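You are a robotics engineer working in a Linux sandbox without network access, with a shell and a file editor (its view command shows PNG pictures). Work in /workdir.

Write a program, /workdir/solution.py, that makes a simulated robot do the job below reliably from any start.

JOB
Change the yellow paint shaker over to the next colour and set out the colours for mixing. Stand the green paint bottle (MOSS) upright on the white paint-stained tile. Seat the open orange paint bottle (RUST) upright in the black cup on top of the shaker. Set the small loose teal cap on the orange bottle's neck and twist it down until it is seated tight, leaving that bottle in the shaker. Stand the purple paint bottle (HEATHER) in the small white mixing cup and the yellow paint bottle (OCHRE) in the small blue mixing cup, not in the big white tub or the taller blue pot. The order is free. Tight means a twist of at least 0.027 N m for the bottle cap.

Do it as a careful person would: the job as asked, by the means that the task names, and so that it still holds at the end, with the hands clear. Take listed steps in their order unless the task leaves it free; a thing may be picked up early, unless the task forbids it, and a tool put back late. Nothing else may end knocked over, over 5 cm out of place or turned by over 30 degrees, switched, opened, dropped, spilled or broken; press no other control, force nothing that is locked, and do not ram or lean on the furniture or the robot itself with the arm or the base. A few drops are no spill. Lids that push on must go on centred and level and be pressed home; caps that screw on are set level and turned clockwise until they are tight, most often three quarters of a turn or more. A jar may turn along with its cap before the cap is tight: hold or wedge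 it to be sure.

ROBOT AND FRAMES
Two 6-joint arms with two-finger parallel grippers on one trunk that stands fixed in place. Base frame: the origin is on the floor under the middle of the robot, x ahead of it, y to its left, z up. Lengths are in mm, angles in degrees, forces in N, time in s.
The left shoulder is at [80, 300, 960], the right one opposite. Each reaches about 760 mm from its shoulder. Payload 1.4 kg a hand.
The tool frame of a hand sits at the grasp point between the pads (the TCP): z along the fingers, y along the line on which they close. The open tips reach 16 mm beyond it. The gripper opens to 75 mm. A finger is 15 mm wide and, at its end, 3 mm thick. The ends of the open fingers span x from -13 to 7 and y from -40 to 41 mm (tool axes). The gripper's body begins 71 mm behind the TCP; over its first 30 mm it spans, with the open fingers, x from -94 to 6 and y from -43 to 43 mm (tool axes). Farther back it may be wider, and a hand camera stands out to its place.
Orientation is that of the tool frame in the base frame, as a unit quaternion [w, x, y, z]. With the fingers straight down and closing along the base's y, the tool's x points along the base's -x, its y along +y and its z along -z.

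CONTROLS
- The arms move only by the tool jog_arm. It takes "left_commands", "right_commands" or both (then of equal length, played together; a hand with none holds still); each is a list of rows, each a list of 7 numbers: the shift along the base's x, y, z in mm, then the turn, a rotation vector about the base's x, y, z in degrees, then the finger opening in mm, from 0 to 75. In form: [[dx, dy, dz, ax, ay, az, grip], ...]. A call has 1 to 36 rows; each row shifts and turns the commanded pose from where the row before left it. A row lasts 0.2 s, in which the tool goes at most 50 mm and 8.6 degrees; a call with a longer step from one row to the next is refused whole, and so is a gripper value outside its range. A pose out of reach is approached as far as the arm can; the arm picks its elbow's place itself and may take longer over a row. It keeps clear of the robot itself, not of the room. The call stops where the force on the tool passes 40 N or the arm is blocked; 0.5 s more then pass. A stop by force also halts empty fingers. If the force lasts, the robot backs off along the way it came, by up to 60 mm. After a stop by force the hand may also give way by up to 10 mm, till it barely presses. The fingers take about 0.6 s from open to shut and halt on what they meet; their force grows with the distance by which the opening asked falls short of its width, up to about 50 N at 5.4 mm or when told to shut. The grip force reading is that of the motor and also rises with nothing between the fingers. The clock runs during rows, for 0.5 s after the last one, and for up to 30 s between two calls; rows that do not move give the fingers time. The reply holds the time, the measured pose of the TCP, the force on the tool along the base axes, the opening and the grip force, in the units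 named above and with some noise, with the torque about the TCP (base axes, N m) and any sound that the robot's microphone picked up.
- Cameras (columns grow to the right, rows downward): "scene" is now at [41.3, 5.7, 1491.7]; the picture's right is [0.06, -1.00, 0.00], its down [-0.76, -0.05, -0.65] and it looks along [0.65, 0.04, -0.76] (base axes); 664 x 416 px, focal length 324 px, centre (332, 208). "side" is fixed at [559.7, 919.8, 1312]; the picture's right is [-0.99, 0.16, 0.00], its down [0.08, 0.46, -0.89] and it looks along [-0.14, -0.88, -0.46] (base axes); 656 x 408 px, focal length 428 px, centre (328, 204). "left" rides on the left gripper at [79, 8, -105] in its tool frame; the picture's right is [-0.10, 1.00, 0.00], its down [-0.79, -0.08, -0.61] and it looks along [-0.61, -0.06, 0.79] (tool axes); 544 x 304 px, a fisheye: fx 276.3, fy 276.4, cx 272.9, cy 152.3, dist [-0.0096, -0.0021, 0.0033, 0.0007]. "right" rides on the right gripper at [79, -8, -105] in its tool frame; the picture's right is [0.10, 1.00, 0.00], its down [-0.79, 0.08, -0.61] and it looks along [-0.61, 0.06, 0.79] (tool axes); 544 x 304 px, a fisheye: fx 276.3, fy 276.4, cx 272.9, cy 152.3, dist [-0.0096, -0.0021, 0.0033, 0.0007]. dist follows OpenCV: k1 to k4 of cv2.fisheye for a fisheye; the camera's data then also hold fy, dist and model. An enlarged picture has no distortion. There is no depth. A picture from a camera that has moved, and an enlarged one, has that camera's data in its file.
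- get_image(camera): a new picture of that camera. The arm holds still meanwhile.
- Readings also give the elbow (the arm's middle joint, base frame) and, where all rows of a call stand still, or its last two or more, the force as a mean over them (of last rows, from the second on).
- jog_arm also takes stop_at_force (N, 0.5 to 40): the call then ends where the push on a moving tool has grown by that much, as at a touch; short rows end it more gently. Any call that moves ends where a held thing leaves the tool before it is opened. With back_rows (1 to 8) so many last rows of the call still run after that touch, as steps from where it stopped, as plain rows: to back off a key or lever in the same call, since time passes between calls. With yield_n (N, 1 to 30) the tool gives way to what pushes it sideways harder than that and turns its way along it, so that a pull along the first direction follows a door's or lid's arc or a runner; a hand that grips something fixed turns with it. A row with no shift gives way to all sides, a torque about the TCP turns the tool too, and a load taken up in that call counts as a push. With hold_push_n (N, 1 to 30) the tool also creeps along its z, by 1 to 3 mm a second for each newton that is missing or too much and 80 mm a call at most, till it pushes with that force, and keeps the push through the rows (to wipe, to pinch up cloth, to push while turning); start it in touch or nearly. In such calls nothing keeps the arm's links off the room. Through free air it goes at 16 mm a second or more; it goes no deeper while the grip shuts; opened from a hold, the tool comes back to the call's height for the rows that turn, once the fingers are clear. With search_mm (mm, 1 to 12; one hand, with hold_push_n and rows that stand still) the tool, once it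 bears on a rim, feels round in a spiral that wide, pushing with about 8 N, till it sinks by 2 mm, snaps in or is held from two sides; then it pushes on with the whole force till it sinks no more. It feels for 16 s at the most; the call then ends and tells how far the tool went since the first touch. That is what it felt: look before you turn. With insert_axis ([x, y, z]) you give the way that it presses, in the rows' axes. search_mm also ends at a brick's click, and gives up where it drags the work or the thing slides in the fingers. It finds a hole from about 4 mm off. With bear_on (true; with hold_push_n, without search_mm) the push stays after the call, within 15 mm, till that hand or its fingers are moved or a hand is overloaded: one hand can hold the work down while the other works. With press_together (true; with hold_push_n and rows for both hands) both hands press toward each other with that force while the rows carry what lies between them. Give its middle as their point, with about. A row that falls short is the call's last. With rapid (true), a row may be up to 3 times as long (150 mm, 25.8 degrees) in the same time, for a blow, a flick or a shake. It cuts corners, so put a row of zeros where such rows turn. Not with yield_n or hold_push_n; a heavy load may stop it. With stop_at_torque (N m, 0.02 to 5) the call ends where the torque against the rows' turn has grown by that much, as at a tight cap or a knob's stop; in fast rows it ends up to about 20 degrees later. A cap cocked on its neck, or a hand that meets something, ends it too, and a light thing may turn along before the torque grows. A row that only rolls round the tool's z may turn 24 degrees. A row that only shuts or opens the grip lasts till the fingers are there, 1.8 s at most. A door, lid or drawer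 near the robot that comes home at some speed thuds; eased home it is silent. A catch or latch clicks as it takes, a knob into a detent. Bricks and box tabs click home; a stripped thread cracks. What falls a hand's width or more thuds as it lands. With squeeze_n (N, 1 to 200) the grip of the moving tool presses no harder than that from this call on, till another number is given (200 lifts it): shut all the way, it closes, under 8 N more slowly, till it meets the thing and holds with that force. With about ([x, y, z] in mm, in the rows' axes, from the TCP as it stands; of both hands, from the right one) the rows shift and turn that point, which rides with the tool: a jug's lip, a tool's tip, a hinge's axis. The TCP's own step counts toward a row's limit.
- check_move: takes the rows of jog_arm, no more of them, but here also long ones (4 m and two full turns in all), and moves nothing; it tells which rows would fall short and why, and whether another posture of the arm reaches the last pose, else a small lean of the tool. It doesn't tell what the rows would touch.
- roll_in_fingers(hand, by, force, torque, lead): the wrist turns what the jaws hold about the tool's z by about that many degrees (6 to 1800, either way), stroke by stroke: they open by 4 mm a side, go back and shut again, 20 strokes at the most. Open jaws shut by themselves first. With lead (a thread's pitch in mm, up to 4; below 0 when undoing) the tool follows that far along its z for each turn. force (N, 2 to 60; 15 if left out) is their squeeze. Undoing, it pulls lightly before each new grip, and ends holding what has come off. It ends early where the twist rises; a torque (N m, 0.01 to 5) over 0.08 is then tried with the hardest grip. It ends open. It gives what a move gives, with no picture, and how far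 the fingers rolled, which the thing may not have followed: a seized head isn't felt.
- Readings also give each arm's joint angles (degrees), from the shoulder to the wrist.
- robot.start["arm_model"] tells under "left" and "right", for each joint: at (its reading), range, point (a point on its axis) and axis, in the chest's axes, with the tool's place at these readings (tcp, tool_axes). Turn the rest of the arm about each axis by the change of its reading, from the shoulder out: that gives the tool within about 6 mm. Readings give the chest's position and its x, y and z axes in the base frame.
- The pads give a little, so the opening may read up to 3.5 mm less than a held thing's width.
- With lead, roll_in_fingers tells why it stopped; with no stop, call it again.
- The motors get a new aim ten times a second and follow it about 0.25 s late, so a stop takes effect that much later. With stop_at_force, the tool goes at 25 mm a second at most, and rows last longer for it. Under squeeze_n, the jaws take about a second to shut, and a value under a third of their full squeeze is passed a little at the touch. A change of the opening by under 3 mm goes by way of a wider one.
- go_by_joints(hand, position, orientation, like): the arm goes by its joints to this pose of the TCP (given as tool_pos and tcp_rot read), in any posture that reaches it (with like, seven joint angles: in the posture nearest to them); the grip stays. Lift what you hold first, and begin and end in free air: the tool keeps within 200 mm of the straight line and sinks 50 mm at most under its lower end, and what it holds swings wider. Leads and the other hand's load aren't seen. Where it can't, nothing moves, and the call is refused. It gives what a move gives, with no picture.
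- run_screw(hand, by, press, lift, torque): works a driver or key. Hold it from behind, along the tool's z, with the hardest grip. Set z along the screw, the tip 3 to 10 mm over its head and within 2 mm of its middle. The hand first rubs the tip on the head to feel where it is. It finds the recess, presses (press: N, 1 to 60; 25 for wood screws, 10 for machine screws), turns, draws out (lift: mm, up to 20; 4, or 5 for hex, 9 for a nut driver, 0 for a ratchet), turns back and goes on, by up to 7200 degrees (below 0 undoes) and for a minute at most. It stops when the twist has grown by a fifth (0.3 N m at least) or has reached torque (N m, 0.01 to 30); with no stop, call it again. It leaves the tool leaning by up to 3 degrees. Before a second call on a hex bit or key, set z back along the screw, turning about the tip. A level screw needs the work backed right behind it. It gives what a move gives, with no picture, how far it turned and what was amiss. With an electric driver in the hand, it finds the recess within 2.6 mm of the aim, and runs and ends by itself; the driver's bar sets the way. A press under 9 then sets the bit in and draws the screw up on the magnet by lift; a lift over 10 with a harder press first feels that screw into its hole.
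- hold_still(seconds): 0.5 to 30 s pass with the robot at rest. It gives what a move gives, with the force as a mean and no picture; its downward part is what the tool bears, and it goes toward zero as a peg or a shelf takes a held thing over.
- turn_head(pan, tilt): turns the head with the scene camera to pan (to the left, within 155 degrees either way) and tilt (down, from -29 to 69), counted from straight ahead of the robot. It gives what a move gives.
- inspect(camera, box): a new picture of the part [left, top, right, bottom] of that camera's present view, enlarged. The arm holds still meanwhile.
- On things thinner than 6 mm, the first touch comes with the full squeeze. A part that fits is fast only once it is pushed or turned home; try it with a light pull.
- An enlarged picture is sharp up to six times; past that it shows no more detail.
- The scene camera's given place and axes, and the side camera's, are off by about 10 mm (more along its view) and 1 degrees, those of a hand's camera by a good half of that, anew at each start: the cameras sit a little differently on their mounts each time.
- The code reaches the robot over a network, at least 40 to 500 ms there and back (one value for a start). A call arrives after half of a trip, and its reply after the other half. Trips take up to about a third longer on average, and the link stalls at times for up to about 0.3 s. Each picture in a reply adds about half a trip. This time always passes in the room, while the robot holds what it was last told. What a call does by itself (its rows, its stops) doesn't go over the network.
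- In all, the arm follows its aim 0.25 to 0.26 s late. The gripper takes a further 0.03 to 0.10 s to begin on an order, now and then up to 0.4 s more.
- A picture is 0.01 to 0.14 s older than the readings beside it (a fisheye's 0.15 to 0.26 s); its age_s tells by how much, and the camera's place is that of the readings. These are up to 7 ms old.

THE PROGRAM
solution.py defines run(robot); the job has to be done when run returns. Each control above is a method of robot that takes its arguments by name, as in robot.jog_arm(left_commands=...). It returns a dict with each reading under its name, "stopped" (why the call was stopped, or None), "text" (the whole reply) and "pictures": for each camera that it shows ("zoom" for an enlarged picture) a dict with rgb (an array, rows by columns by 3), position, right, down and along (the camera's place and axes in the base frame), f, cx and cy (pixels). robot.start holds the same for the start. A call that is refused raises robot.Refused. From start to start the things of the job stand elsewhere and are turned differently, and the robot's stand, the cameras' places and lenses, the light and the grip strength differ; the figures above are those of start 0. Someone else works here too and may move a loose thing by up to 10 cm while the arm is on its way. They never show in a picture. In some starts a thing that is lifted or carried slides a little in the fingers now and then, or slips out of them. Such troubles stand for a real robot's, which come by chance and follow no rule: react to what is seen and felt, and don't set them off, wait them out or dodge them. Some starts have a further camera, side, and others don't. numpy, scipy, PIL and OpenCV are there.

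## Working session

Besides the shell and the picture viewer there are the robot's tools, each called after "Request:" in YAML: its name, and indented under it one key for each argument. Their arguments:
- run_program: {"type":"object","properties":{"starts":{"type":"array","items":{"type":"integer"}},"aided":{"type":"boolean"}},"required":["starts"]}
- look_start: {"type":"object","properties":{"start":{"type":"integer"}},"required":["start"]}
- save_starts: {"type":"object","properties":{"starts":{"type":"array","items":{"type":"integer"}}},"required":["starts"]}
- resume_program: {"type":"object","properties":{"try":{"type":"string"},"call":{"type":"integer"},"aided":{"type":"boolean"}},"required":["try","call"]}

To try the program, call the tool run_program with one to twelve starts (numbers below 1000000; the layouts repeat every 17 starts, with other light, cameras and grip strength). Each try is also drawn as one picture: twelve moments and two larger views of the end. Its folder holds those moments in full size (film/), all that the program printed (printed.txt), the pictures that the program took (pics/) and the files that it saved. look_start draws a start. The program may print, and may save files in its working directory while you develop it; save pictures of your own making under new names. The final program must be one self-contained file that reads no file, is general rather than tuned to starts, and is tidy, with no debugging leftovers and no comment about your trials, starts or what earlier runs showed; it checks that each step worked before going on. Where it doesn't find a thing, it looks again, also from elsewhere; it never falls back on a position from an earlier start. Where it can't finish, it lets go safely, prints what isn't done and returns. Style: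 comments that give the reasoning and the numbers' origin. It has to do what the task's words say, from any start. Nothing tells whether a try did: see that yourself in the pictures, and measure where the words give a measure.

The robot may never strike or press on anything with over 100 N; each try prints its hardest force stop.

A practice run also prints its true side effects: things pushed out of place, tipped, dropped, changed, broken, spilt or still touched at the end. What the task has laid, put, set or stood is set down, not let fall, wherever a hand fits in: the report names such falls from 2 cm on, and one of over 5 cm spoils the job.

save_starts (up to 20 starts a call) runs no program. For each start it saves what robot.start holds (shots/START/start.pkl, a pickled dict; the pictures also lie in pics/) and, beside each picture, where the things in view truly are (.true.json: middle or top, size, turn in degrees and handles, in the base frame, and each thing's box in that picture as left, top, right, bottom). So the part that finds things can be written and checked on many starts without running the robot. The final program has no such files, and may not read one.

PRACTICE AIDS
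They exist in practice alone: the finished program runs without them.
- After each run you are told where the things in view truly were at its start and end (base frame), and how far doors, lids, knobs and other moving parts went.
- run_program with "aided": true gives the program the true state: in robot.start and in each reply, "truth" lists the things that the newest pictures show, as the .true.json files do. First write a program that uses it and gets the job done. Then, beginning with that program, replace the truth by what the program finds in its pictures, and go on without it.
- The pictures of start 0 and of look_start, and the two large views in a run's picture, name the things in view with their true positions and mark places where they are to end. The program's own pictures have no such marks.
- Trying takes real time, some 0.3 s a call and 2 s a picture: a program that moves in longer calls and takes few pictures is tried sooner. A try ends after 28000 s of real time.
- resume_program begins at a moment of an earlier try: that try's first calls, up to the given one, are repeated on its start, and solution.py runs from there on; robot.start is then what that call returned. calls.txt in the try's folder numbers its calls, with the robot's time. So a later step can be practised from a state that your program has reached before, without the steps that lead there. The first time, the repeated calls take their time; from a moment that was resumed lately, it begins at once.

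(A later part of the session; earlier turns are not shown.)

```bash
cd /workdir && cat src/c_shapes.py
```

```text
# ---------------------------------------------------------------- shapes

class Shape:
    """A thing turned on a lathe: nodes of (height, radius, colour up to the next node).

    The nodes run from the middle of the foot, up the outside, to the axis again.
    """

    # Likeness plus agreement (see below): the true things come to 1.3 or more in good light,
    # the best look-alikes on the bench to 0.95.
    CONVINCING = 1.05

    def __init__(self, *nodes, hollow=False):
        self.nodes, self.hollow = nodes, hollow
        self.z, self.r = np.array([node[:2] for node in nodes], float).T
        self.colours = np.array([COLOUR_NAMES.index(node[2]) for node in nodes[:-1]])
        self.normals = unit(np.c_[np.diff(self.z), -np.diff(self.r)])  # (outward, up)
        self.lengths = np.hypot(np.diff(self.z), np.diff(self.r))
        self.height, self.radius = self.z.max(), self.r.max()
        self.middle, self.size = UP * self.height / 2, np.hypot(self.height / 2, self.radius)
        self.skin, self.cloud = self.sample(self.radius / 4), self.sample(4.0)[0]

    def raised(self, by):
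        return [(z + by, *rest) for z, *rest in self.nodes[1:]]

    def spots(self, k, along, angles):
        """Points on the k-th band, at a fraction along it and an angle round the axis."""
        along, angles = np.broadcast_arrays(along, angles)
        z, r = (v[k] + along.ravel() * (v[k + 1] - v[k]) for v in (self.z, self.r))
        return np.c_[r * np.cos(angles.ravel()), r * np.sin(angles.ravel()), z]

    def sample(self, step):
        """Evenly spread points of the surface, with their normals and colours."""
        points, bands = [], []
        for k, length in enumerate(self.lengths):
            for along in evenly(length / step):
                radius = self.r[k] + along * (self.r[k + 1] - self.r[k])
                points.append(self.spots(k, along, 2 * np.pi * evenly(2 * np.pi * radius / step)))
                bands += [k] * len(points[-1])
        points, normals = np.vstack(points), self.normals[bands]
        return points, np.c_[unit(points[:, :2]) * normals[:, :1], normals[:, 1]], self.colours[bands]

    def hides(self, points, eye):
        """Whether the shape stands between each point and the eye."""
        sight = unit(eye - points)
        start = np.maximum(1.0, ((self.middle - points) * sight).sum(1, keepdims=True) - self.size)
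        steps = start + np.arange(0, 2 * self.size, 0.5)
        probes = points[:, None] + sight[:, None] * steps[..., None]
        top = self.z.argmax() + 1
        depth = np.interp(probes[..., 2], self.z[1:top], self.r[1:top], -1, -1) - np.hypot(*probes.T[:2]).T
        return ((depth > 0.1) & (depth < (1.2 if self.hollow else np.inf))).any(1)

    def face(self, eye):
        """The skin's points that an eye sees, their colours and their shares of the sight."""
        points, normals, colours = self.skin
        share = (normals * unit(eye - points)).sum(1)
        seen = share > 0.3
        seen[seen] = ~self.hides(points[seen], eye)
        return points[seen], colours[seen], share[seen]

    def edges(self, eye):
        """The outline and the borders between colours that an eye sees.

        Returns points, directions along the edge, and the colours to the edge's
        left and right as the eye sees it (-1 for whatever lies behind).
        """
        heading, distance = np.arctan2(eye[1], eye[0]), np.hypot(*eye[:2])
        outward, up = self.normals.T
        # A band faces the eye within this angle of the heading, or beyond it on a cup's inside.
        cosine = (self.r[:-1] - up * (eye[2] - self.z[:-1]) / (outward + 1e-9)) / distance
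        limit, step, found = np.arccos(np.clip(cosine, -1, 1)), np.sqrt(self.radius) / 3, []

        def faces(k, angles):
            return (np.abs(angles) < limit[k]) == (outward[k] >= 0)

        for k, length in enumerate(self.lengths):
            for side in (-1, 1) if abs(cosine[k]) < 1 and outward[k] > 0 else ():
                along = evenly(length / step)
                points, onward = (self.spots(k, along + d, heading + side * limit[k]) for d in (0, side))
                found.append((points, unit(onward - points), [self.colours[k], -1]))
            if k > 0:
                angles = 2 * np.pi * (evenly(2 * np.pi * self.r[k] / step) - 0.5)
                sides = np.where([faces(k, angles), faces(k - 1, angles)], self.colours[[k, k - 1], None], -1).T
                border = sides[:, 0] != sides[:, 1]
                points, sides = self.spots(k, 0, heading + angles[border]), sides[border]
                found.append((points, np.cross(UP, points) / self.r[k], sides))
        points, directions = (np.vstack([part[i] for part in found]) for i in (0, 1))
        sides = np.vstack([np.broadcast_to(part[2], (len(part[0]), 2)) for part in found])
        seen = ~self.hides(points, eye)
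        return points[seen], directions[seen], sides[seen]


class Tile:
    """The square tile; it answers the same questions as a Shape."""

    height, radius, size = 7.0, 49.5, 71.0
    middle, cloud = UP * height / 2, around(50, 5) + height * UP
    CONVINCING = 1.35  # a corner of the white wall comes to 1.27

    def hides(self, points, eye):
        return np.zeros(len(points), bool)

    def face(self, eye):
        points = self.cloud[np.abs(self.cloud[:, :2]).max(1) == 45]  # the stains lie farther in
        return points, np.full(len(points), COLOUR_NAMES.index("white")), np.ones(len(points))

    def edges(self, eye):
        points, directions = [], []
        for outward in np.array([[1, 0, 0], [0, 1, 0], [-1, 0, 0], [0, -1, 0]]):
            middle = self.radius * outward + self.height * UP * (eye @ outward < self.radius)
            directions += [np.cross(UP, outward)] * 19
            points += [middle + along * directions[-1] for along in np.linspace(-45, 45, 19)]
        return np.array(points), np.array(directions), np.tile([COLOUR_NAMES.index("white"), -1], (len(points), 1))


def evenly(count):
    """The middles of about `count` equal parts of 0..1."""
    count = max(1, round(count))
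    return (np.arange(count) + 0.5) / count


# The profiles are measured in side-on pictures from a calibrated hand camera.
CAP = Shape((0, 0, "teal"), (0, 8.6, "teal"), (9.6, 8.65, "teal"), (13.5, 5.5, "teal"), (21.9, 4.15, "teal"),
            (21.9, 0))
CAP_SEAT = 51.0  # the height of a tight cap's rim over the bottle's foot
THREAD_PITCH = 2.0  # a loose cap stands that much higher, and is tight after one turn
SHAKER = Shape((0, 0, "black"), (0, 50, "black"), (2.8, 49.9, "yellow"), (34.5, 47.1, "yellow"), (56, 30.2, "yellow"),
               (56, 17.3, "black"), (60, 17.7, "black"), (71.3, 20.8, "black"), (73.2, 18.8, "black"), (73.2, 0))
SHAKER_FLOOR, CUP_FLOOR = 66.0, 3.0


def bottle_shape(colour, capped):
    body = [(0, 0, colour), (0, 11, colour), (1.5, 12.2, colour), (3.5, 12.5, "white"), (6.5, 12.6, colour),
            (10, 12.7, "white"), (18.2, 12.7, "black"), (21.3, 12.4, colour), (41.3, 12.3, "white"),
            (45, 12.15, "white"), (48.7, 10.3, "white")]
    nozzle = [(50.5, 6.5, "white"), (55.3, 6.6, "white"), (55.3, 3.9, "white"), (68.6, 1.5, "white"), (68.6, 0)]
    return Shape(*body, *(CAP.raised(CAP_SEAT) if capped else nozzle))


def cup_shape(colour):
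    return Shape((0, 0, colour), (0, 18.4, colour), (42.3, 23.8, colour), (42.3, 22.7, colour),
                 (CUP_FLOOR, 17.4, colour), (CUP_FLOOR, 0), hollow=True)


def resting(shape, heading, tilt):
    """The pose of a shape that leans by `tilt` toward `heading` and rests on the level of the origin."""
    rotation = turn([0, 0, heading]) @ turn([0, tilt, 0])
    return make_pose(-UP * min(0, (shape.cloud @ rotation[2]).min()), rotation)


class Solid:
    """A convex part of the robot."""

    def __init__(self, corners):
        corners = np.array(corners, float)
        self.middle = corners.mean(0)
        self.size = np.linalg.norm(corners - self.middle, axis=1).max()
        self.planes = np.unique(ConvexHull(corners).equations.round(5), axis=0)
        on = np.abs(self.heights(corners)) < 0.01
        self.rim = np.vstack([np.linspace(corners[a], corners[b], 2 + int(np.linalg.norm(corners[a] - corners[b]) / 8))
                              for a, b in combinations(range(len(corners)), 2) if (on[a] & on[b]).sum() >= 2])

    @classmethod
    def box(cls, *spans):
        return cls(list(product(*spans)))

    def heights(self, points):
        return points @ self.planes[:, :3].T + self.planes[:, 3]

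    def distances(self, points):
        """Never more than the true distances; below zero inside."""
        return self.heights(points).max(-1)

    def hides(self, points, eye):
        """Whether the line from each point to the eye is, somewhere, behind all the faces."""
        near, far = self.heights(points), self.heights(eye)
        crossing = near / (near - far + 1e-9)
        enters = np.where(near >= far, crossing, 0).max(-1, initial=0.01)
        return (enters < np.where(near < far, crossing, 1).min(-1, initial=0.9)) & (far.max() > 20)


# ---------------------------------------------------------------- finding shapes in pictures

def edge_probes(shape, pose, view, screens=()):
    """The edges that the view should show: points, pixels, pixels a mm to their right, colours."""
    points, directions, sides = shape.edges(seen_from(pose, view.eye))
    seen = view.shows(transform(pose, points), screens)
    placed = transform(pose, points[seen])
    pixels = view.project(placed)
    along = unit(view.project(transform(pose, (points + 0.1 * directions)[seen])) - pixels)
    scale = view.f / seen_from(view.pose, placed)[:, 2:]
    return points[seen], pixels, along[:, ::-1] * [-1, 1] * scale, sides[seen]


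def share_in_sight(shape, pose, view, screens=()):
    points, _, share = shape.face(seen_from(pose, view.eye))
    return share @ view.shows(transform(pose, points), screens) / share.sum()


def likeness(shape, pose, view, shifts=np.zeros((1, 3)), screens=()):
    """For each shift of the pose, up to 1: the shape's colours are there, and end where it ends."""
    points, colours, share = shape.face(seen_from(pose, view.eye))
    points = transform(pose, points)
    share = share * view.shows(points, screens) / share.sum()
    rim, _, right, sides = edge_probes(shape, pose, view, screens)
    outline = (sides < 0).any(1)
    if share.sum() < 0.15 or outline.sum() < 8:
        return np.zeros(len(shifts))
    inside = (view.colours_at(view.project(points + shifts[:, None])) == colours) @ share / share.sum()
    beyond = view.project(transform(pose, rim) + shifts[:, None]) + right * np.where(sides[:, 1:] < 0, 3, -3)
    return inside - 0.7 * (view.colours_at(beyond) == sides.max(1))[:, outline].mean(1)


def find_edges(shape, pose, view, reach, screens=(), by_colour=True):
    """Seek each edge up to `reach` mm to its sides.

    Returns what edge_probes does, but for the colours: how far to the right the edge was found, or NaN.
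    """
    points, pixels, right, sides = edge_probes(shape, pose, view, screens)
    if len(points) == 0:
        return points, pixels, right, np.zeros(0)
    step = np.clip(0.4 / np.linalg.norm(right, axis=1).mean(), 0.05, 0.3)
    aside = round(2.5 / step)  # gloss discolours the last millimetre or two before an outline
    across = np.arange(-round(reach / step) - aside, round(reach / step) + aside + 1) * step
    lines = (pixels[:, None] + right[:, None] * across[:, None]).astype(np.float32)
    rgb = np.exp(cv2.remap(view.tones, lines, None, cv2.INTER_LINEAR))
    strength = np.linalg.norm(gaussian_filter1d(rgb, 2, axis=1, order=1), axis=2)
    strength *= (strength >= np.roll(strength, 1, 1)) & (strength >= np.roll(strength, -1, 1))
    strength, colours = strength[:, aside:-aside], view.colours_at(lines)
    for side, sign in ((sides[:, :1], 1), (sides[:, 1:], -1)) if by_colour else ():
        count = np.cumsum(colours == side, axis=1)  # each colour must be on its own side
        excess = sign * (2 * count[:, aside:-aside] - count[:, :-2 * aside] - count[:, 2 * aside:]) / aside
        strength *= np.where(side < 0, 1, np.clip(4 * excess - 0.6, 0, 1))
    return points, pixels, right, np.where(strength.max(1) > 0.8, across[aside + strength.argmax(1)], np.nan)


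def agreement(shape, pose, views, screens=()):
    """The share of the shape's edges that the pictures show within 0.6 mm; by chance under a third."""
    misses = np.concatenate([find_edges(shape, pose, view, 2.0, screens, False)[3] for view in views])
    return (np.abs(misses) < 0.65).sum() / max(len(misses), 20)


def fit_shape(shape, pose, views, spread, frame=None, reaches=(5, 3, 1.5, 1), screens=()):
    """Move a pose until the shape's edges lie on those in the views.

    `spread` tells how far it may be off, as shifts and turns in the axes of `frame`. From afar
    the colours tell the edges apart; within 1 mm any edge will do, also one in deep shade.
    """
    frame = make_pose(transform(pose, shape.middle)) if frame is None else frame
    free = np.flatnonzero(spread)
    local = np.linalg.inv(frame) @ pose

    def moved(x):
        return frame @ nudge(x @ np.eye(6)[free]) @ local

    def residuals(x):
        misses = np.concatenate([
            ((view.project(transform(moved(x), points)) - pixels) * right).sum(1) / (right ** 2).sum(1) - found
            for view, (points, pixels, right, found) in zip(views, edges)])
        return misses[np.isfinite(misses)] / 0.2  # mm by which an edge and the profiles are uncertain

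    for reach in reaches:
        edges = [find_edges(shape, pose, view, reach, screens, reach > 1) for view in views]
        if sum(np.isfinite(found).sum() for *_, found in edges) < 10:
            break
        pose = moved(solve(residuals, np.array(spread, float)[free], 6, 1.5 * reach)[0])
    return pose


def search(shape, colour, view, places, rotation, screens=()):
    """The best likeness of a shape of mainly this colour among many places, and its pose."""
    spine = np.linspace(0, shape.height, 6)[:, None] * rotation[:, 2]
    pixels = view.project(places[:, None] + spine)
    places = places[(view.contains(pixels) & (view.colours_at(pixels) == COLOUR_NAMES.index(colour))).any(1)]
    # Within a hand's width a shape looks much the same, so its outline is worked out once.
    plots = (places - places.min(0, initial=np.inf)) // max(80, 3 * shape.radius) @ [1, 100, 0]
    best = 0.0, None
    for plot in np.unique(plots):
        near = places[plots == plot]
        scores = likeness(shape, make_pose(near.mean(0), rotation), view, near - near.mean(0), screens)
        if scores.max() > best[0]:
            best = scores.max(), make_pose(near[scores.argmax()], rotation)
    return best
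```

```bash
cd /workdir && cat src/d_arm.py src/e_rig.py
```

```text
# ---------------------------------------------------------------- arms

class Arm:
    """One arm: its kinematics as read and as they truly are, and its motion."""

    JOINTS = [0, 1, 3, 4, 5, 6]  # the readings' third joint is a dummy
    # Measured by laying hand pictures over the grain map: the gears' play to
    # either side, and the wrist's sag when the hand sticks out level.
    PLAY = np.array([0.15, 0.04, 0.01, 0.02, 0.05, 0.03])
    WRIST_SAG = 0.6
    # Measured by moving single joints: how far each comes to rest behind its aim.
    TRAIL = np.array([0.22, 0.68, 0.30, 0.25, 0.30, 0.25])
    # How far the six joint zeros, the camera's mount and the shoulder's mount may be off.
    ERROR_SPREAD = np.r_[2, 1, 0.4, 2.5, 2.5, 2.5, 6, 6, 8, 0.5, 0.5, 0.5, 1, 1.5, 2, 0.3, 1, 0.1]

    # The hand's parts in tool axes, carved from its outlines in head pictures. A finger
    # is a wedge, given from its inner face outward.
    TIP = 16
    FINGER = np.vstack([grid([6.5, -6.5], [0, 3], [TIP]), (6.5, 27, -48), grid([-94], [0, 27], [-52]),
                        grid([6.5, -94], [0, 27], [-68])])
    FINGERS = {1: Solid(FINGER), -1: Solid(FINGER * [1, -1, 1])}
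    HAND = [Solid.box((-94, 6), (-43, 43), (-108, -62)), Solid.box((-76, -12), (-32, 32), (-200, -108)),
            Solid.box((-14, 70), (-14, 14), (-130, -114)), Solid.box((68, 103), (-24, 24), (-138, -104))]
    WRIST, FOREARM = Solid.box((-40, 40), (-40, 40), (-35, 110)), Solid.box((-260, 35), (-40, 40), (-70, 35))

    def __init__(self, rig, side):
        self.rig, self.side = rig, side
        self.outward = 1 if side == "left" else -1
        start = rig.robot.start
        model = start["arm_model"][side]
        at, self.limits, points, axes = (np.array(model[k], float)[self.JOINTS]
                                         for k in ("at", "range", "point", "axis"))
        # The links, each in its own axes; with all of them level the tool points down.
        points = np.vstack([points, model["tcp"]]) + start["chest position"]
        points[4] = points[5] = points[5] + axes[5] * ((points[4] - points[5]) @ axes[5])
        self.shoulder = points[0]
        self.links = [r.T @ (b - a) for r, a, b in zip(self.link_axes(at), points, points[1:])]
        self.mount = np.linalg.inv(self.read_pose(at)) @ told_pose(start["pictures"][side])
        self.error = np.zeros(len(self.ERROR_SPREAD))
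        self.slack, self.drift = np.zeros(6), np.zeros(3)
        self.angles = at
        self.note(start)
        self.aim, self.opening = self.angles.copy(), 75.0
        self.twist_stop = False  # whether the last move ended on a torque that was asked for
        self.load = self.grasp = None  # the thing held, and its pose in the tool frame

    # -- kinematics

    def link_axes(self, q):
        def about(axis, angle):
            return turn(np.multiply.outer(angle, np.eye(3)[axis]))

        q = np.moveaxis(np.asarray(q), -1, 0)
        swing = about(2, -self.outward * q[0])
        wrist = swing @ about(1, q[1] + q[2] + q[3] - 180)
        lean = wrist @ about(0, self.outward * (q[4] - 90))
        return [swing, swing @ about(1, q[1]), swing @ about(1, q[1] + q[2] - 90), wrist, lean,
                lean @ about(2, self.outward * q[5]) @ hand_axes(0, 0)]

    def link_poses(self, q):
        """Each link's axes at its far end; the last is the tool."""
        place, poses = self.shoulder, []
        for axes, link in zip(self.link_axes(q), self.links):
            place = place + axes @ link
            poses.append(make_pose(place, axes))
        return poses

    def read_pose(self, q):
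        """The tool pose that the robot would report at these joint angles."""
        return self.link_poses(q)[-1]

    def read_angles(self, pose):
        """The inverse of read_pose with the elbow up; NaN out of reach."""
        axes = pose[..., :3, :3]
        wrist = pose[..., :3, 3] - axes @ self.links[5] - self.shoulder
        swing = np.degrees(np.arctan2(wrist[..., 1], wrist[..., 0]))
        m = turn(np.multiply.outer(-swing, UP)) @ axes @ hand_axes(0, 0)
        pitch = np.arctan2(m[..., 0, 2], m[..., 2, 2])
        lean, roll = -np.arcsin(m[..., 1, 2]), np.arctan2(m[..., 1, 0], m[..., 1, 1])
        # In the arm's plane a vector is z + i x, so that a joint multiplies by exp(i angle).
        base, upper, fore, short = (link[2] + 1j * link[0] for link in self.links[:4])
        span = wrist[..., 2] + 1j * np.hypot(wrist[..., 0], wrist[..., 1]) - base - short * np.exp(1j * pitch)
        cosine = (abs(span) ** 2 - abs(upper) ** 2 - abs(fore) ** 2) / (2 * abs(upper * fore))
        elbow = np.arccos(np.where(abs(cosine) <= 1, cosine, np.nan)) - np.angle(fore / upper)
        with np.errstate(invalid="ignore"):
            lift = np.angle(span / (upper + fore * np.exp(1j * elbow)))
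        lift, elbow, pitch, lean, roll = np.degrees([lift, elbow, pitch, lean, roll])
        return np.stack([-self.outward * swing, lift, elbow + 90, pitch - lift - elbow + 90,
                         self.outward * lean + 90, self.outward * roll], -1)

    def sag(self, q):
        """The two wrist joints give under the hand's weight."""
        sag = np.zeros_like(q)
        pitch, lean = np.radians(180 - q[..., 1:4].sum(-1)), np.radians(q[..., 4] - 90)
        sag[..., 3] = self.WRIST_SAG * np.sin(pitch)
        sag[..., 4] = -self.WRIST_SAG * np.sin(lean) * np.cos(pitch)
        return sag

    def stand(self, error):
        return make_pose(self.shoulder) @ nudge(error[12:]) @ make_pose(-self.shoulder)

    def modelled_pose(self, q, error):
        return self.stand(error) @ self.read_pose(q + error[:6] + self.sag(q))

    def camera_mount(self, error):
        return shifted(turned_about(self.mount, self.mount[:3, 3], error[9:12]), error[6:9])

    def pose_at(self, q):
        return shifted(self.modelled_pose(q, self.error), self.drift)

    @property
    def pose(self):
        """Where the tool truly is."""
        return self.pose_at(self.angles + self.slack)

    def angles_for(self, pose):
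        """The joint angles, play aside, that truly bring the tool to a pose."""
        pose = np.linalg.inv(self.stand(self.error)) @ shifted(pose, -self.drift)
        q = self.read_angles(pose) - self.error[:6]
        return q - self.sag(q - self.sag(q))

    def parts(self, q=None, gap=None):
        """The fingers, hand, wrist and forearm, each with its true pose, as they stand or would."""
        q, gap = self.angles + self.slack if q is None else q, self.gap if gap is None else gap
        stand = shifted(self.stand(self.error), self.drift)
        *_, forearm, wrist, _, tool = stand @ self.link_poses(q + self.error[:6] + self.sag(q))
        return ([(finger, tool @ make_pose([0, side * gap / 2, 0])) for side, finger in self.FINGERS.items()]
                + [(solid, tool) for solid in self.HAND] + [(self.WRIST, wrist), (self.FOREARM, forearm)])

    def leeway(self, q):
        """Degrees to the nearest joint limit; a straight elbow counts as one."""
        straight = 90 - np.degrees(np.arctan2(self.links[2][0], self.links[2][2]))
        room = np.minimum(q - self.limits[:, 0], self.limits[:, 1] - q).min(-1)
        return np.nan_to_num(np.minimum(room, (q[..., 2] - straight - 12) / 1.5), nan=-99)

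    # -- motion

    def note(self, reply):
        """Take in new readings. The angles come in tenths of a degree, too coarse
        at arm's length, so they are trimmed to agree with the tool's position."""
        q = np.array(reply[self.side + "_joint angles"], float)[self.JOINTS]
        miss = reply[self.side + "_tool_pos"] - self.read_pose(q)[:3, 3]
        self.pass_through(q + np.linalg.pinv(self.jacobian(q)[:3], 0.03) @ miss)
        self.gap = reply[self.side + "_finger_gap"]
        self.force = np.array(reply[self.side + "_force"])

    def pass_through(self, q):
        """A link follows its motor only once the gear's play is taken up."""
        self.slack = np.clip(self.slack - (q - self.angles), -self.PLAY, self.PLAY)
        self.angles = q

    def jacobian(self, q):
        """The tool's shift and turn for a degree of each joint."""
        here, moved = self.read_pose(q), self.read_pose(q + 0.01 * np.eye(6))
        return np.c_[moved[:, :3, 3] - here[:3, 3], turn_vector(moved[:, :3, :3] @ here[:3, :3].T)].T / 0.01

    def send(self, aims, **options):
        """Play a list of joint aims, one to a row."""
        for k in range(0, len(aims), 36):
            poses = self.read_pose(np.vstack([self.aim, aims[k:k + 36]]))
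            turns = turn_vector(poses[1:, :3, :3] @ poses[:-1, :3, :3].transpose(0, 2, 1))
            rows = np.c_[np.diff(poses[:, :3, 3], axis=0), turns, np.full(len(turns), self.opening)]
            reply = self.rig.call("jog_arm", **{self.side + "_commands": rows.tolist()}, **options)
            self.aim = np.array(aims[k:k + 36][-1])
            short = np.linalg.norm(poses[-1, :3, 3] - reply[self.side + "_tool_pos"])
            self.twist_stop = "torque grew" in (reply["stopped"] or "")
            if reply["stopped"] or short > 16:  # friction alone leaves up to a centimetre
                self.aim = self.angles.copy()
                if self.twist_stop:
                    return
                raise Setback(f"the {self.side} arm {reply['stopped'] or 'fell short'}")

    def rows_along(self, path, step):
        """Cut a path through joint angles into rows of `step` mm, slower at both ends."""
        path = np.array(path)
        fine = np.vstack([np.linspace(a, b, 20, endpoint=False) for a, b in zip(path, path[1:])] + [path[-1]])
        poses = self.read_pose(fine)
        shifts = np.linalg.norm(np.diff(poses[:, :3, 3], axis=0), axis=1)
        turns = np.linalg.norm(turn_vector(poses[1:, :3, :3] @ poses[:-1, :3, :3].transpose(0, 2, 1)), axis=1)
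        rows = np.r_[0, np.cumsum(np.maximum(shifts / step, turns / 6.5) + 1e-9)]
        speed = np.ones(int(np.ceil(rows[-1])) + 2)
        speed[0], speed[-2:] = 0.5, (0.7, 0.3)
        marks = np.cumsum(speed) / speed.sum() * rows[-1]
        return np.array([np.interp(marks, rows, joint) for joint in fine.T]).T

    def follow(self, path, step=30.0):
        self.play(self.rows_along([self.angles + self.slack, *path], step))

    def play(self, rows, **options):
        """Go through joint angles, one to a row, each joint aimed ahead by what it trails."""
        start = self.angles + self.slack
        lead = np.clip((self.aim - self.angles) / self.TRAIL, -1, 1)
        slack, aims = self.slack, []
        for row, move in zip(rows, np.diff(np.vstack([start, rows]), axis=0)):
            lead = np.clip(lead + move / 0.1, -1, 1)
            slack = np.clip(slack - move / 0.1 * self.PLAY, -self.PLAY, self.PLAY)
            aims.append(row - slack + lead * self.TRAIL)
        for row in rows[:-3]:
            self.pass_through(row)
        self.send(aims, **options)

    def line_to(self, goal, start=None):
        """Joint angles along the straight line to a pose."""
        start = self.pose if start is None else start
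        shift = goal[:3, 3] - start[:3, 3]
        swing = turn_vector(goal[:3, :3] @ start[:3, :3].T)
        count = 2 + int(max(np.linalg.norm(shift) / 12, np.linalg.norm(swing) / 6))
        part = np.linspace(0, 1, count)[1:, None]
        return self.angles_for(make_pose(start[:3, 3] + part * shift, turn(part * swing) @ start[:3, :3]))

    def glide(self, goal, step=10.0):
        path = self.line_to(goal)
        if self.leeway(path).min() < 0.5:
            raise Setback(f"the {self.side} arm cannot reach along that line")
        self.follow(path, step)

    def settle(self, goal, within=(0.8, 1.2), tries=10):
        """Trim the tool's place until it is `within` (sideways, in height) of the goal.

        The joints stick and then jump by 0.1 to 0.4 degrees, so only those that have
        something to gain are moved, and one that stays stuck is urged more each time.
        """
        urge = np.zeros(6)
        for k in range(tries + 1):
            pose = self.pose
            miss = np.r_[goal[:3, 3] - pose[:3, 3], turn_vector(goal[:3, :3] @ pose[:3, :3].T)]
            if np.hypot(*miss[:2]) < within[0] and abs(miss[2]) < within[1] and np.abs(miss[3:]).max() < 1.2:
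                return True
            if k == tries:
                return False
            weight = 1 / np.array([within[0], within[0], within[1], 0.9, 0.9, 0.9])
            move = fewest_joints(self.jacobian(self.angles) * weight[:, None], miss * weight)
            way, before = np.sign(move), self.angles
            urge = np.where(urge * way > 0, urge, 0)
            slack = np.where(way == 0, self.slack, -way * self.PLAY)
            aim = before + move + self.slack - slack + 0.75 * way * self.TRAIL + urge
            self.send([np.where(way == 0, before + 0.5 * (self.aim - before), aim)])
            urge = np.where(np.abs(self.angles - before) < 0.4 * np.abs(move), urge + 0.12 * way, urge)

    def set_jaws(self, opening, squeeze=200):
        self.opening = opening
        self.send([self.aim] * 2, squeeze_n=squeeze)


def fewest_joints(jacobian, miss):
    """The joint moves that best remove a miss, when each joint moved adds its own scatter."""
    best, best_cost = None, np.inf
    for choice in range(1, 64):
        used = (choice >> np.arange(6)) % 2 == 1
        part = jacobian[:, used]
        move = np.zeros(6)
        move[used] = np.linalg.solve(part.T @ part + 0.05 * np.eye(used.sum()), part.T @ miss)
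        cost = ((jacobian @ move - miss) ** 2).sum() + ((0.1 * part) ** 2).sum()
        if cost < best_cost:
            best, best_cost = move, cost
    return best


# ---------------------------------------------------------------- the robot as a whole

class Rig:
    """Both arms and the cameras, calibrated against the bench."""

    FINGERTIP = np.array([5.5, 39.5, 16.0])  # the open tip's corner nearest the hand camera
    WIDE_BOX = [102.0, 52.0, 442.0, 252.0]  # 74 degrees of a hand camera: both tips and the bench
    WOOD_RGB = np.array([180.0, 140.0, 100.0])  # the bench in neutral light

    def __init__(self, robot):
        self.robot = robot
        self.arms = [Arm(self, "left"), Arm(self, "right")]
        self.left, self.right = self.arms
        self.head_error = np.zeros(6)
        self.gains = {}
        self.map = self.bench_area = self.whole_scene = None

    def call(self, control, **arguments):
        try:
            reply = getattr(self.robot, control)(**arguments)
        except self.robot.Refused as refusal:
            raise Setback(f"the robot refused {control}: {refusal}") from None
        for arm in self.arms:
            if arm.side + "_tool_pos" in reply:
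                arm.note(reply)
        return reply

    def enlarge(self, camera, box):
        reply = self.robot.inspect(camera=camera, box=[float(edge) for edge in box])
        view = View(reply["pictures"]["zoom"], camera)
        view.gain = self.gains.get(camera, view.gain)
        view.screens = [part for arm in self.arms for part in arm.parts()]
        return view

    def head_view(self, box):
        view = self.enlarge("scene", box)
        view.pose = view.told @ nudge(self.head_error)
        return view

    def turn_head(self, pan, tilt):
        self.call("turn_head", pan=pan, tilt=tilt)
        self.call("hold_still", seconds=0.5)
        rows, columns = self.robot.start["pictures"]["scene"]["rgb"].shape[:2]
        self.whole_scene = self.head_view([0, 0, columns, rows])

    def survey(self, span=(-560, 640)):
        """The part of the bench that the arms reach, stitched from fourfold enlargements."""
        whole = self.whole_scene
        size = np.array(whole.rgb.shape[1::-1])
        corners = whole.project([[x, y, BENCH] for x in (270, 950) for y in span])
        low, high = np.clip(corners.min(0), 0, size).round(), np.clip(corners.max(0), 0, size).round()
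        tile = size // 4
        counts = np.ceil((high - low) / (tile - 2)).astype(int)
        return stitch([self.head_view([u, v, u + tile[0], v + tile[1]])
                       for v in np.linspace(low[1], high[1] - tile[1], counts[1]).round()
                       for u in np.linspace(low[0], high[0] - tile[0], counts[0]).round()])

    def head_close_up(self, point, radius):
        whole = self.whole_scene
        size = np.array(whole.rgb.shape[1::-1])
        # More than sixfold shows no more detail.
        half = size / 2 * max(1 / 6, 2 * radius * whole.f / np.linalg.norm(point - whole.eye) / size[1])
        middle = np.clip(whole.project(point), half, size - half)
        return self.head_view([*(middle - half), *(middle + half)])

    def hand_picture(self, arm, box):
        view = self.enlarge(arm.side, box)
        arm.pass_through(arm.read_angles(view.told @ np.linalg.inv(arm.mount)))
        view.pose = arm.pose @ arm.camera_mount(arm.error)
        return view

    def hand_view(self, arm):
        """A wide picture from a hand; where it shows enough grain it also trims the arm's pose."""
        view = self.hand_picture(arm, self.WIDE_BOX)
        before = arm.pose[:3, 3]
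        if self.map.register(view, before, (0.6, 0.08), (8, 3)):
            miss = (view.pose @ np.linalg.inv(arm.camera_mount(arm.error)))[:3, 3] - before
            swing = arm.jacobian(arm.angles)[:3, 0]
            arm.slack[0] = np.clip(arm.slack[0] + miss @ swing / (swing @ swing), -arm.PLAY[0], arm.PLAY[0])
            arm.drift = arm.drift + before + miss - arm.pose[:3, 3]
            trace("reg", arm.side, miss, arm.drift)
        else:
            trace("reg failed", arm.side)
        return view

    def hand_close_up(self, arm, point, radius):
        lens = self.robot.start["pictures"][arm.side]
        local = transform(np.linalg.inv(arm.pose @ arm.camera_mount(arm.error)), point)
        # A fisheye's radius grows with the angle; its small distortion doesn't matter for aiming.
        off_axis = np.arctan2(np.hypot(*local[:2]), local[2])
        middle = [lens["cx"], lens["cy"]] + lens["f"] * off_axis * unit(local[:2])
        half = min(140, lens["f"] * radius / np.linalg.norm(local))
        middle = np.clip(middle, half, np.array(lens["rgb"].shape[1::-1]) - half)
        return self.hand_picture(arm, [*(middle - half), *(middle + half)])

    # -- calibration

    def rest_angles(self, arm):
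        """Swung out to the side, beside the bench and out of the head's view."""
        return arm.read_angles(make_pose([120, 560 * arm.outward, BENCH + 215], hand_axes(70 * arm.outward, 10)))

    def at_rest(self, arm):
        return np.abs(arm.angles - self.rest_angles(arm)).max() < 4

    def swing_aside(self, arm):
        """From wherever it is, lift a hand over all the paint things and take it to its rest."""
        pose = arm.read_pose(arm.angles)
        rise = max(0, BENCH + 200 - pose[2, 3])
        # The wrist can point straight down only low or near, so the hand draws back as it rises.
        back = unit((arm.shoulder - pose[:3, 3]) * [1, 1, 0])
        high = arm.read_angles(shifted(pose, rise * (UP + 0.6 * back)))
        arm.follow([np.clip(high, *arm.limits.T), self.rest_angles(arm)])

    def lookouts(self, arm):
        """Lead a hand over its half of the bench, halting for pictures, and back to its rest."""
        # Distance, swing inward, height, then the hand's own yaw and pitch: varied, so
        # that each joint's error shows by itself, and 50 mm above the loaded shaker.
        for far, swing, high, yaw, pitch in ((370, -10, 190, 0, 5), (420, -5, 200, 50, 30),
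                                             (560, 5, 215, 0, 50), (440, 15, 195, -50, 30),
                                             (400, 25, 250, 0, 25), (430, 30, 190, 55, 25),
                                             (550, 42, 200, -10, 42), (450, 38, 190, -40, 25)):
            heading = -swing * arm.outward
            place = arm.shoulder * [1, 1, 0] + turn([0, 0, heading]) @ [far, 0, BENCH + high]
            arm.follow([arm.read_angles(make_pose(place, hand_axes(heading - yaw * arm.outward, pitch)))], 40)
            yield
        arm.follow([self.rest_angles(arm)], 40)

    def further_views(self):
        """Views from elsewhere: of the bench's far left end, and from the hands of what the head cannot see."""
        self.turn_head(40, 45)
        view = self.survey((500, 1000))
        self.turn_head(0, 50)
        yield view
        for arm in self.arms:
            yield from [self.hand_view(arm) for _ in self.lookouts(arm)]

    def calibrate(self):
        """Find the true poses of the head camera and the arms. Returns a survey of the bench."""
        self.turn_head(0, 50)
        survey = self.survey()
        self.map = GrainMap(survey)
        shots, tips = [], {}
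        for arm in self.arms:
            views = []
            for _ in self.lookouts(arm):
                view = self.hand_picture(arm, self.WIDE_BOX)
                views.append(view)
                matches = self.map.register(view, view.eye, (20, 5), (50, 8, 3))
                if matches:
                    shots.append((arm, arm.angles + arm.slack, view.pose, matches))
            tips[arm] = self.fingertips(arm, views)
            trace("calibration shots", arm.side, sum(shot[0] is arm for shot in shots))
            if sum(shot[0] is arm for shot in shots) < 4:
                raise Setback(f"the {arm.side} hand's camera does not recognise the bench")
            self.gains[arm.side] = self.white_balance(views)
        self.gains["scene"] = self.white_balance([survey])
        self.fit_errors(shots, tips)
        for view in (survey, self.whole_scene):
            view.pose, view.gain = view.told @ nudge(self.head_error), self.gains["scene"]
        # Only the bench's own grain lines up from two viewpoints; that of the floor does not.
        rays = seen_from(self.map.camera, np.vstack([places for *_, (_, places, _) in shots]))
        self.bench_area = Delaunay(meet_level(survey.pose, rays, BENCH)[:, :2])
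        self.map = GrainMap(survey)
        return survey

    def white_balance(self, views):
        """Gains that give the bench's wood the same colour in every camera and light."""
        points, samples = self.map.points[::8, ::8][self.map.wood[::8, ::8]], []
        for view in views:
            pixels = view.project(points)
            u, v = pixels[view.contains(pixels)].astype(int).T
            samples.append(view.rgb[v, u])
        samples = np.vstack(samples).astype(float)
        samples = samples[samples[:, 0] > 0.6 * np.percentile(samples[:, 0], 80)]  # not the fingers
        return self.WOOD_RGB / np.median(samples, axis=0)

    def fingertips(self, arm, views):
        """Rays to both open fingertips: the points of what is dark in all pictures."""
        brightest = np.sort([view.rgb[..., 0] for view in views], axis=0)[-2]
        brightest = cv2.resize(brightest, None, fx=4, fy=4, interpolation=cv2.INTER_CUBIC)
        view, rays = views[0], []
        for side in (-1, 1):
            tip = transform(np.linalg.inv(arm.mount), self.FINGERTIP * [1, side, 1])
            corner = (4 * (view.centre + view.f * tip[:2] / tip[2] - 70)).astype(int)
            window = brightest[corner[1]:corner[1] + 600, corner[0]:corner[0] + 560]
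            _, dark = cv2.threshold(window, 0, 1, cv2.THRESH_BINARY_INV | cv2.THRESH_OTSU)
            _, labels, stats, _ = cv2.connectedComponentsWithStats(dark)
            finger = np.argwhere(labels == 1 + stats[1:, cv2.CC_STAT_AREA].argmax())[:, ::-1]
            finger = (finger + corner + 0.5) / 4 - 0.5
            along = finger @ unit(arm.mount[2, :2])
            rays.append(view.rays(finger[along > along.max() - 1].mean(0))[:2])
        return np.array(rays)

    def fit_errors(self, shots, tips):
        """One least-squares fit of the head's and both arms' errors to all that was seen."""
        head, terms = self.map.camera, []
        for arm, q, camera, (rays, places, weights) in shots:
            # The arm model is good to 0.3 mm and 0.05 degrees. That error is common to all
            # of a picture's matches, so it is whitened out rather than counted for each.
            misfit = grain_misfit(camera, rays, places, weights).ravel()
            common = np.array([grain_misfit(camera @ nudge(step), rays, places, weights).ravel() - misfit
                               for step in np.diag([0.3] * 3 + [0.05] * 3)]).T
            basis, sizes, _ = np.linalg.svd(common, full_matrices=False)
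            terms.append((arm, q, rays, transform(np.linalg.inv(head), places), places[:, 2], weights,
                          basis, 1 - 1 / np.sqrt(1 + sizes ** 2)))

        def split(x):
            return dict(zip(self.arms, x[6:].reshape(2, -1)))

        def residuals(x):
            errors, parts = split(x), []
            mounts = {arm: arm.camera_mount(errors[arm]) for arm in self.arms}
            for arm, q, rays, head_rays, heights, weights, basis, shrink in terms:
                places = meet_level(head @ nudge(x), head_rays, heights)
                r = grain_misfit(arm.modelled_pose(q, errors[arm]) @ mounts[arm], rays, places, weights).ravel()
                parts.append(r - basis @ (shrink * (r @ basis)))
            for arm in self.arms:
                local = transform(np.linalg.inv(mounts[arm]), self.FINGERTIP * [[1, -1, 1], [1, 1, 1]])
                parts.append((local[:, :2] / local[:, 2:] - tips[arm]).ravel() / 0.0015)
            return np.concatenate(parts)

        x, sd = solve(residuals, np.r_[10, 10, 20, 1, 1, 1, Arm.ERROR_SPREAD, Arm.ERROR_SPREAD], 5, 6.0)
        self.head_error = x[:6]
        for arm, error in split(x).items():
            arm.error = error
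            trace("calibrated", arm.side, error)
        trace("head", x[:6], "rms", residuals(x).std(), "tips", residuals(x)[-8:])
```

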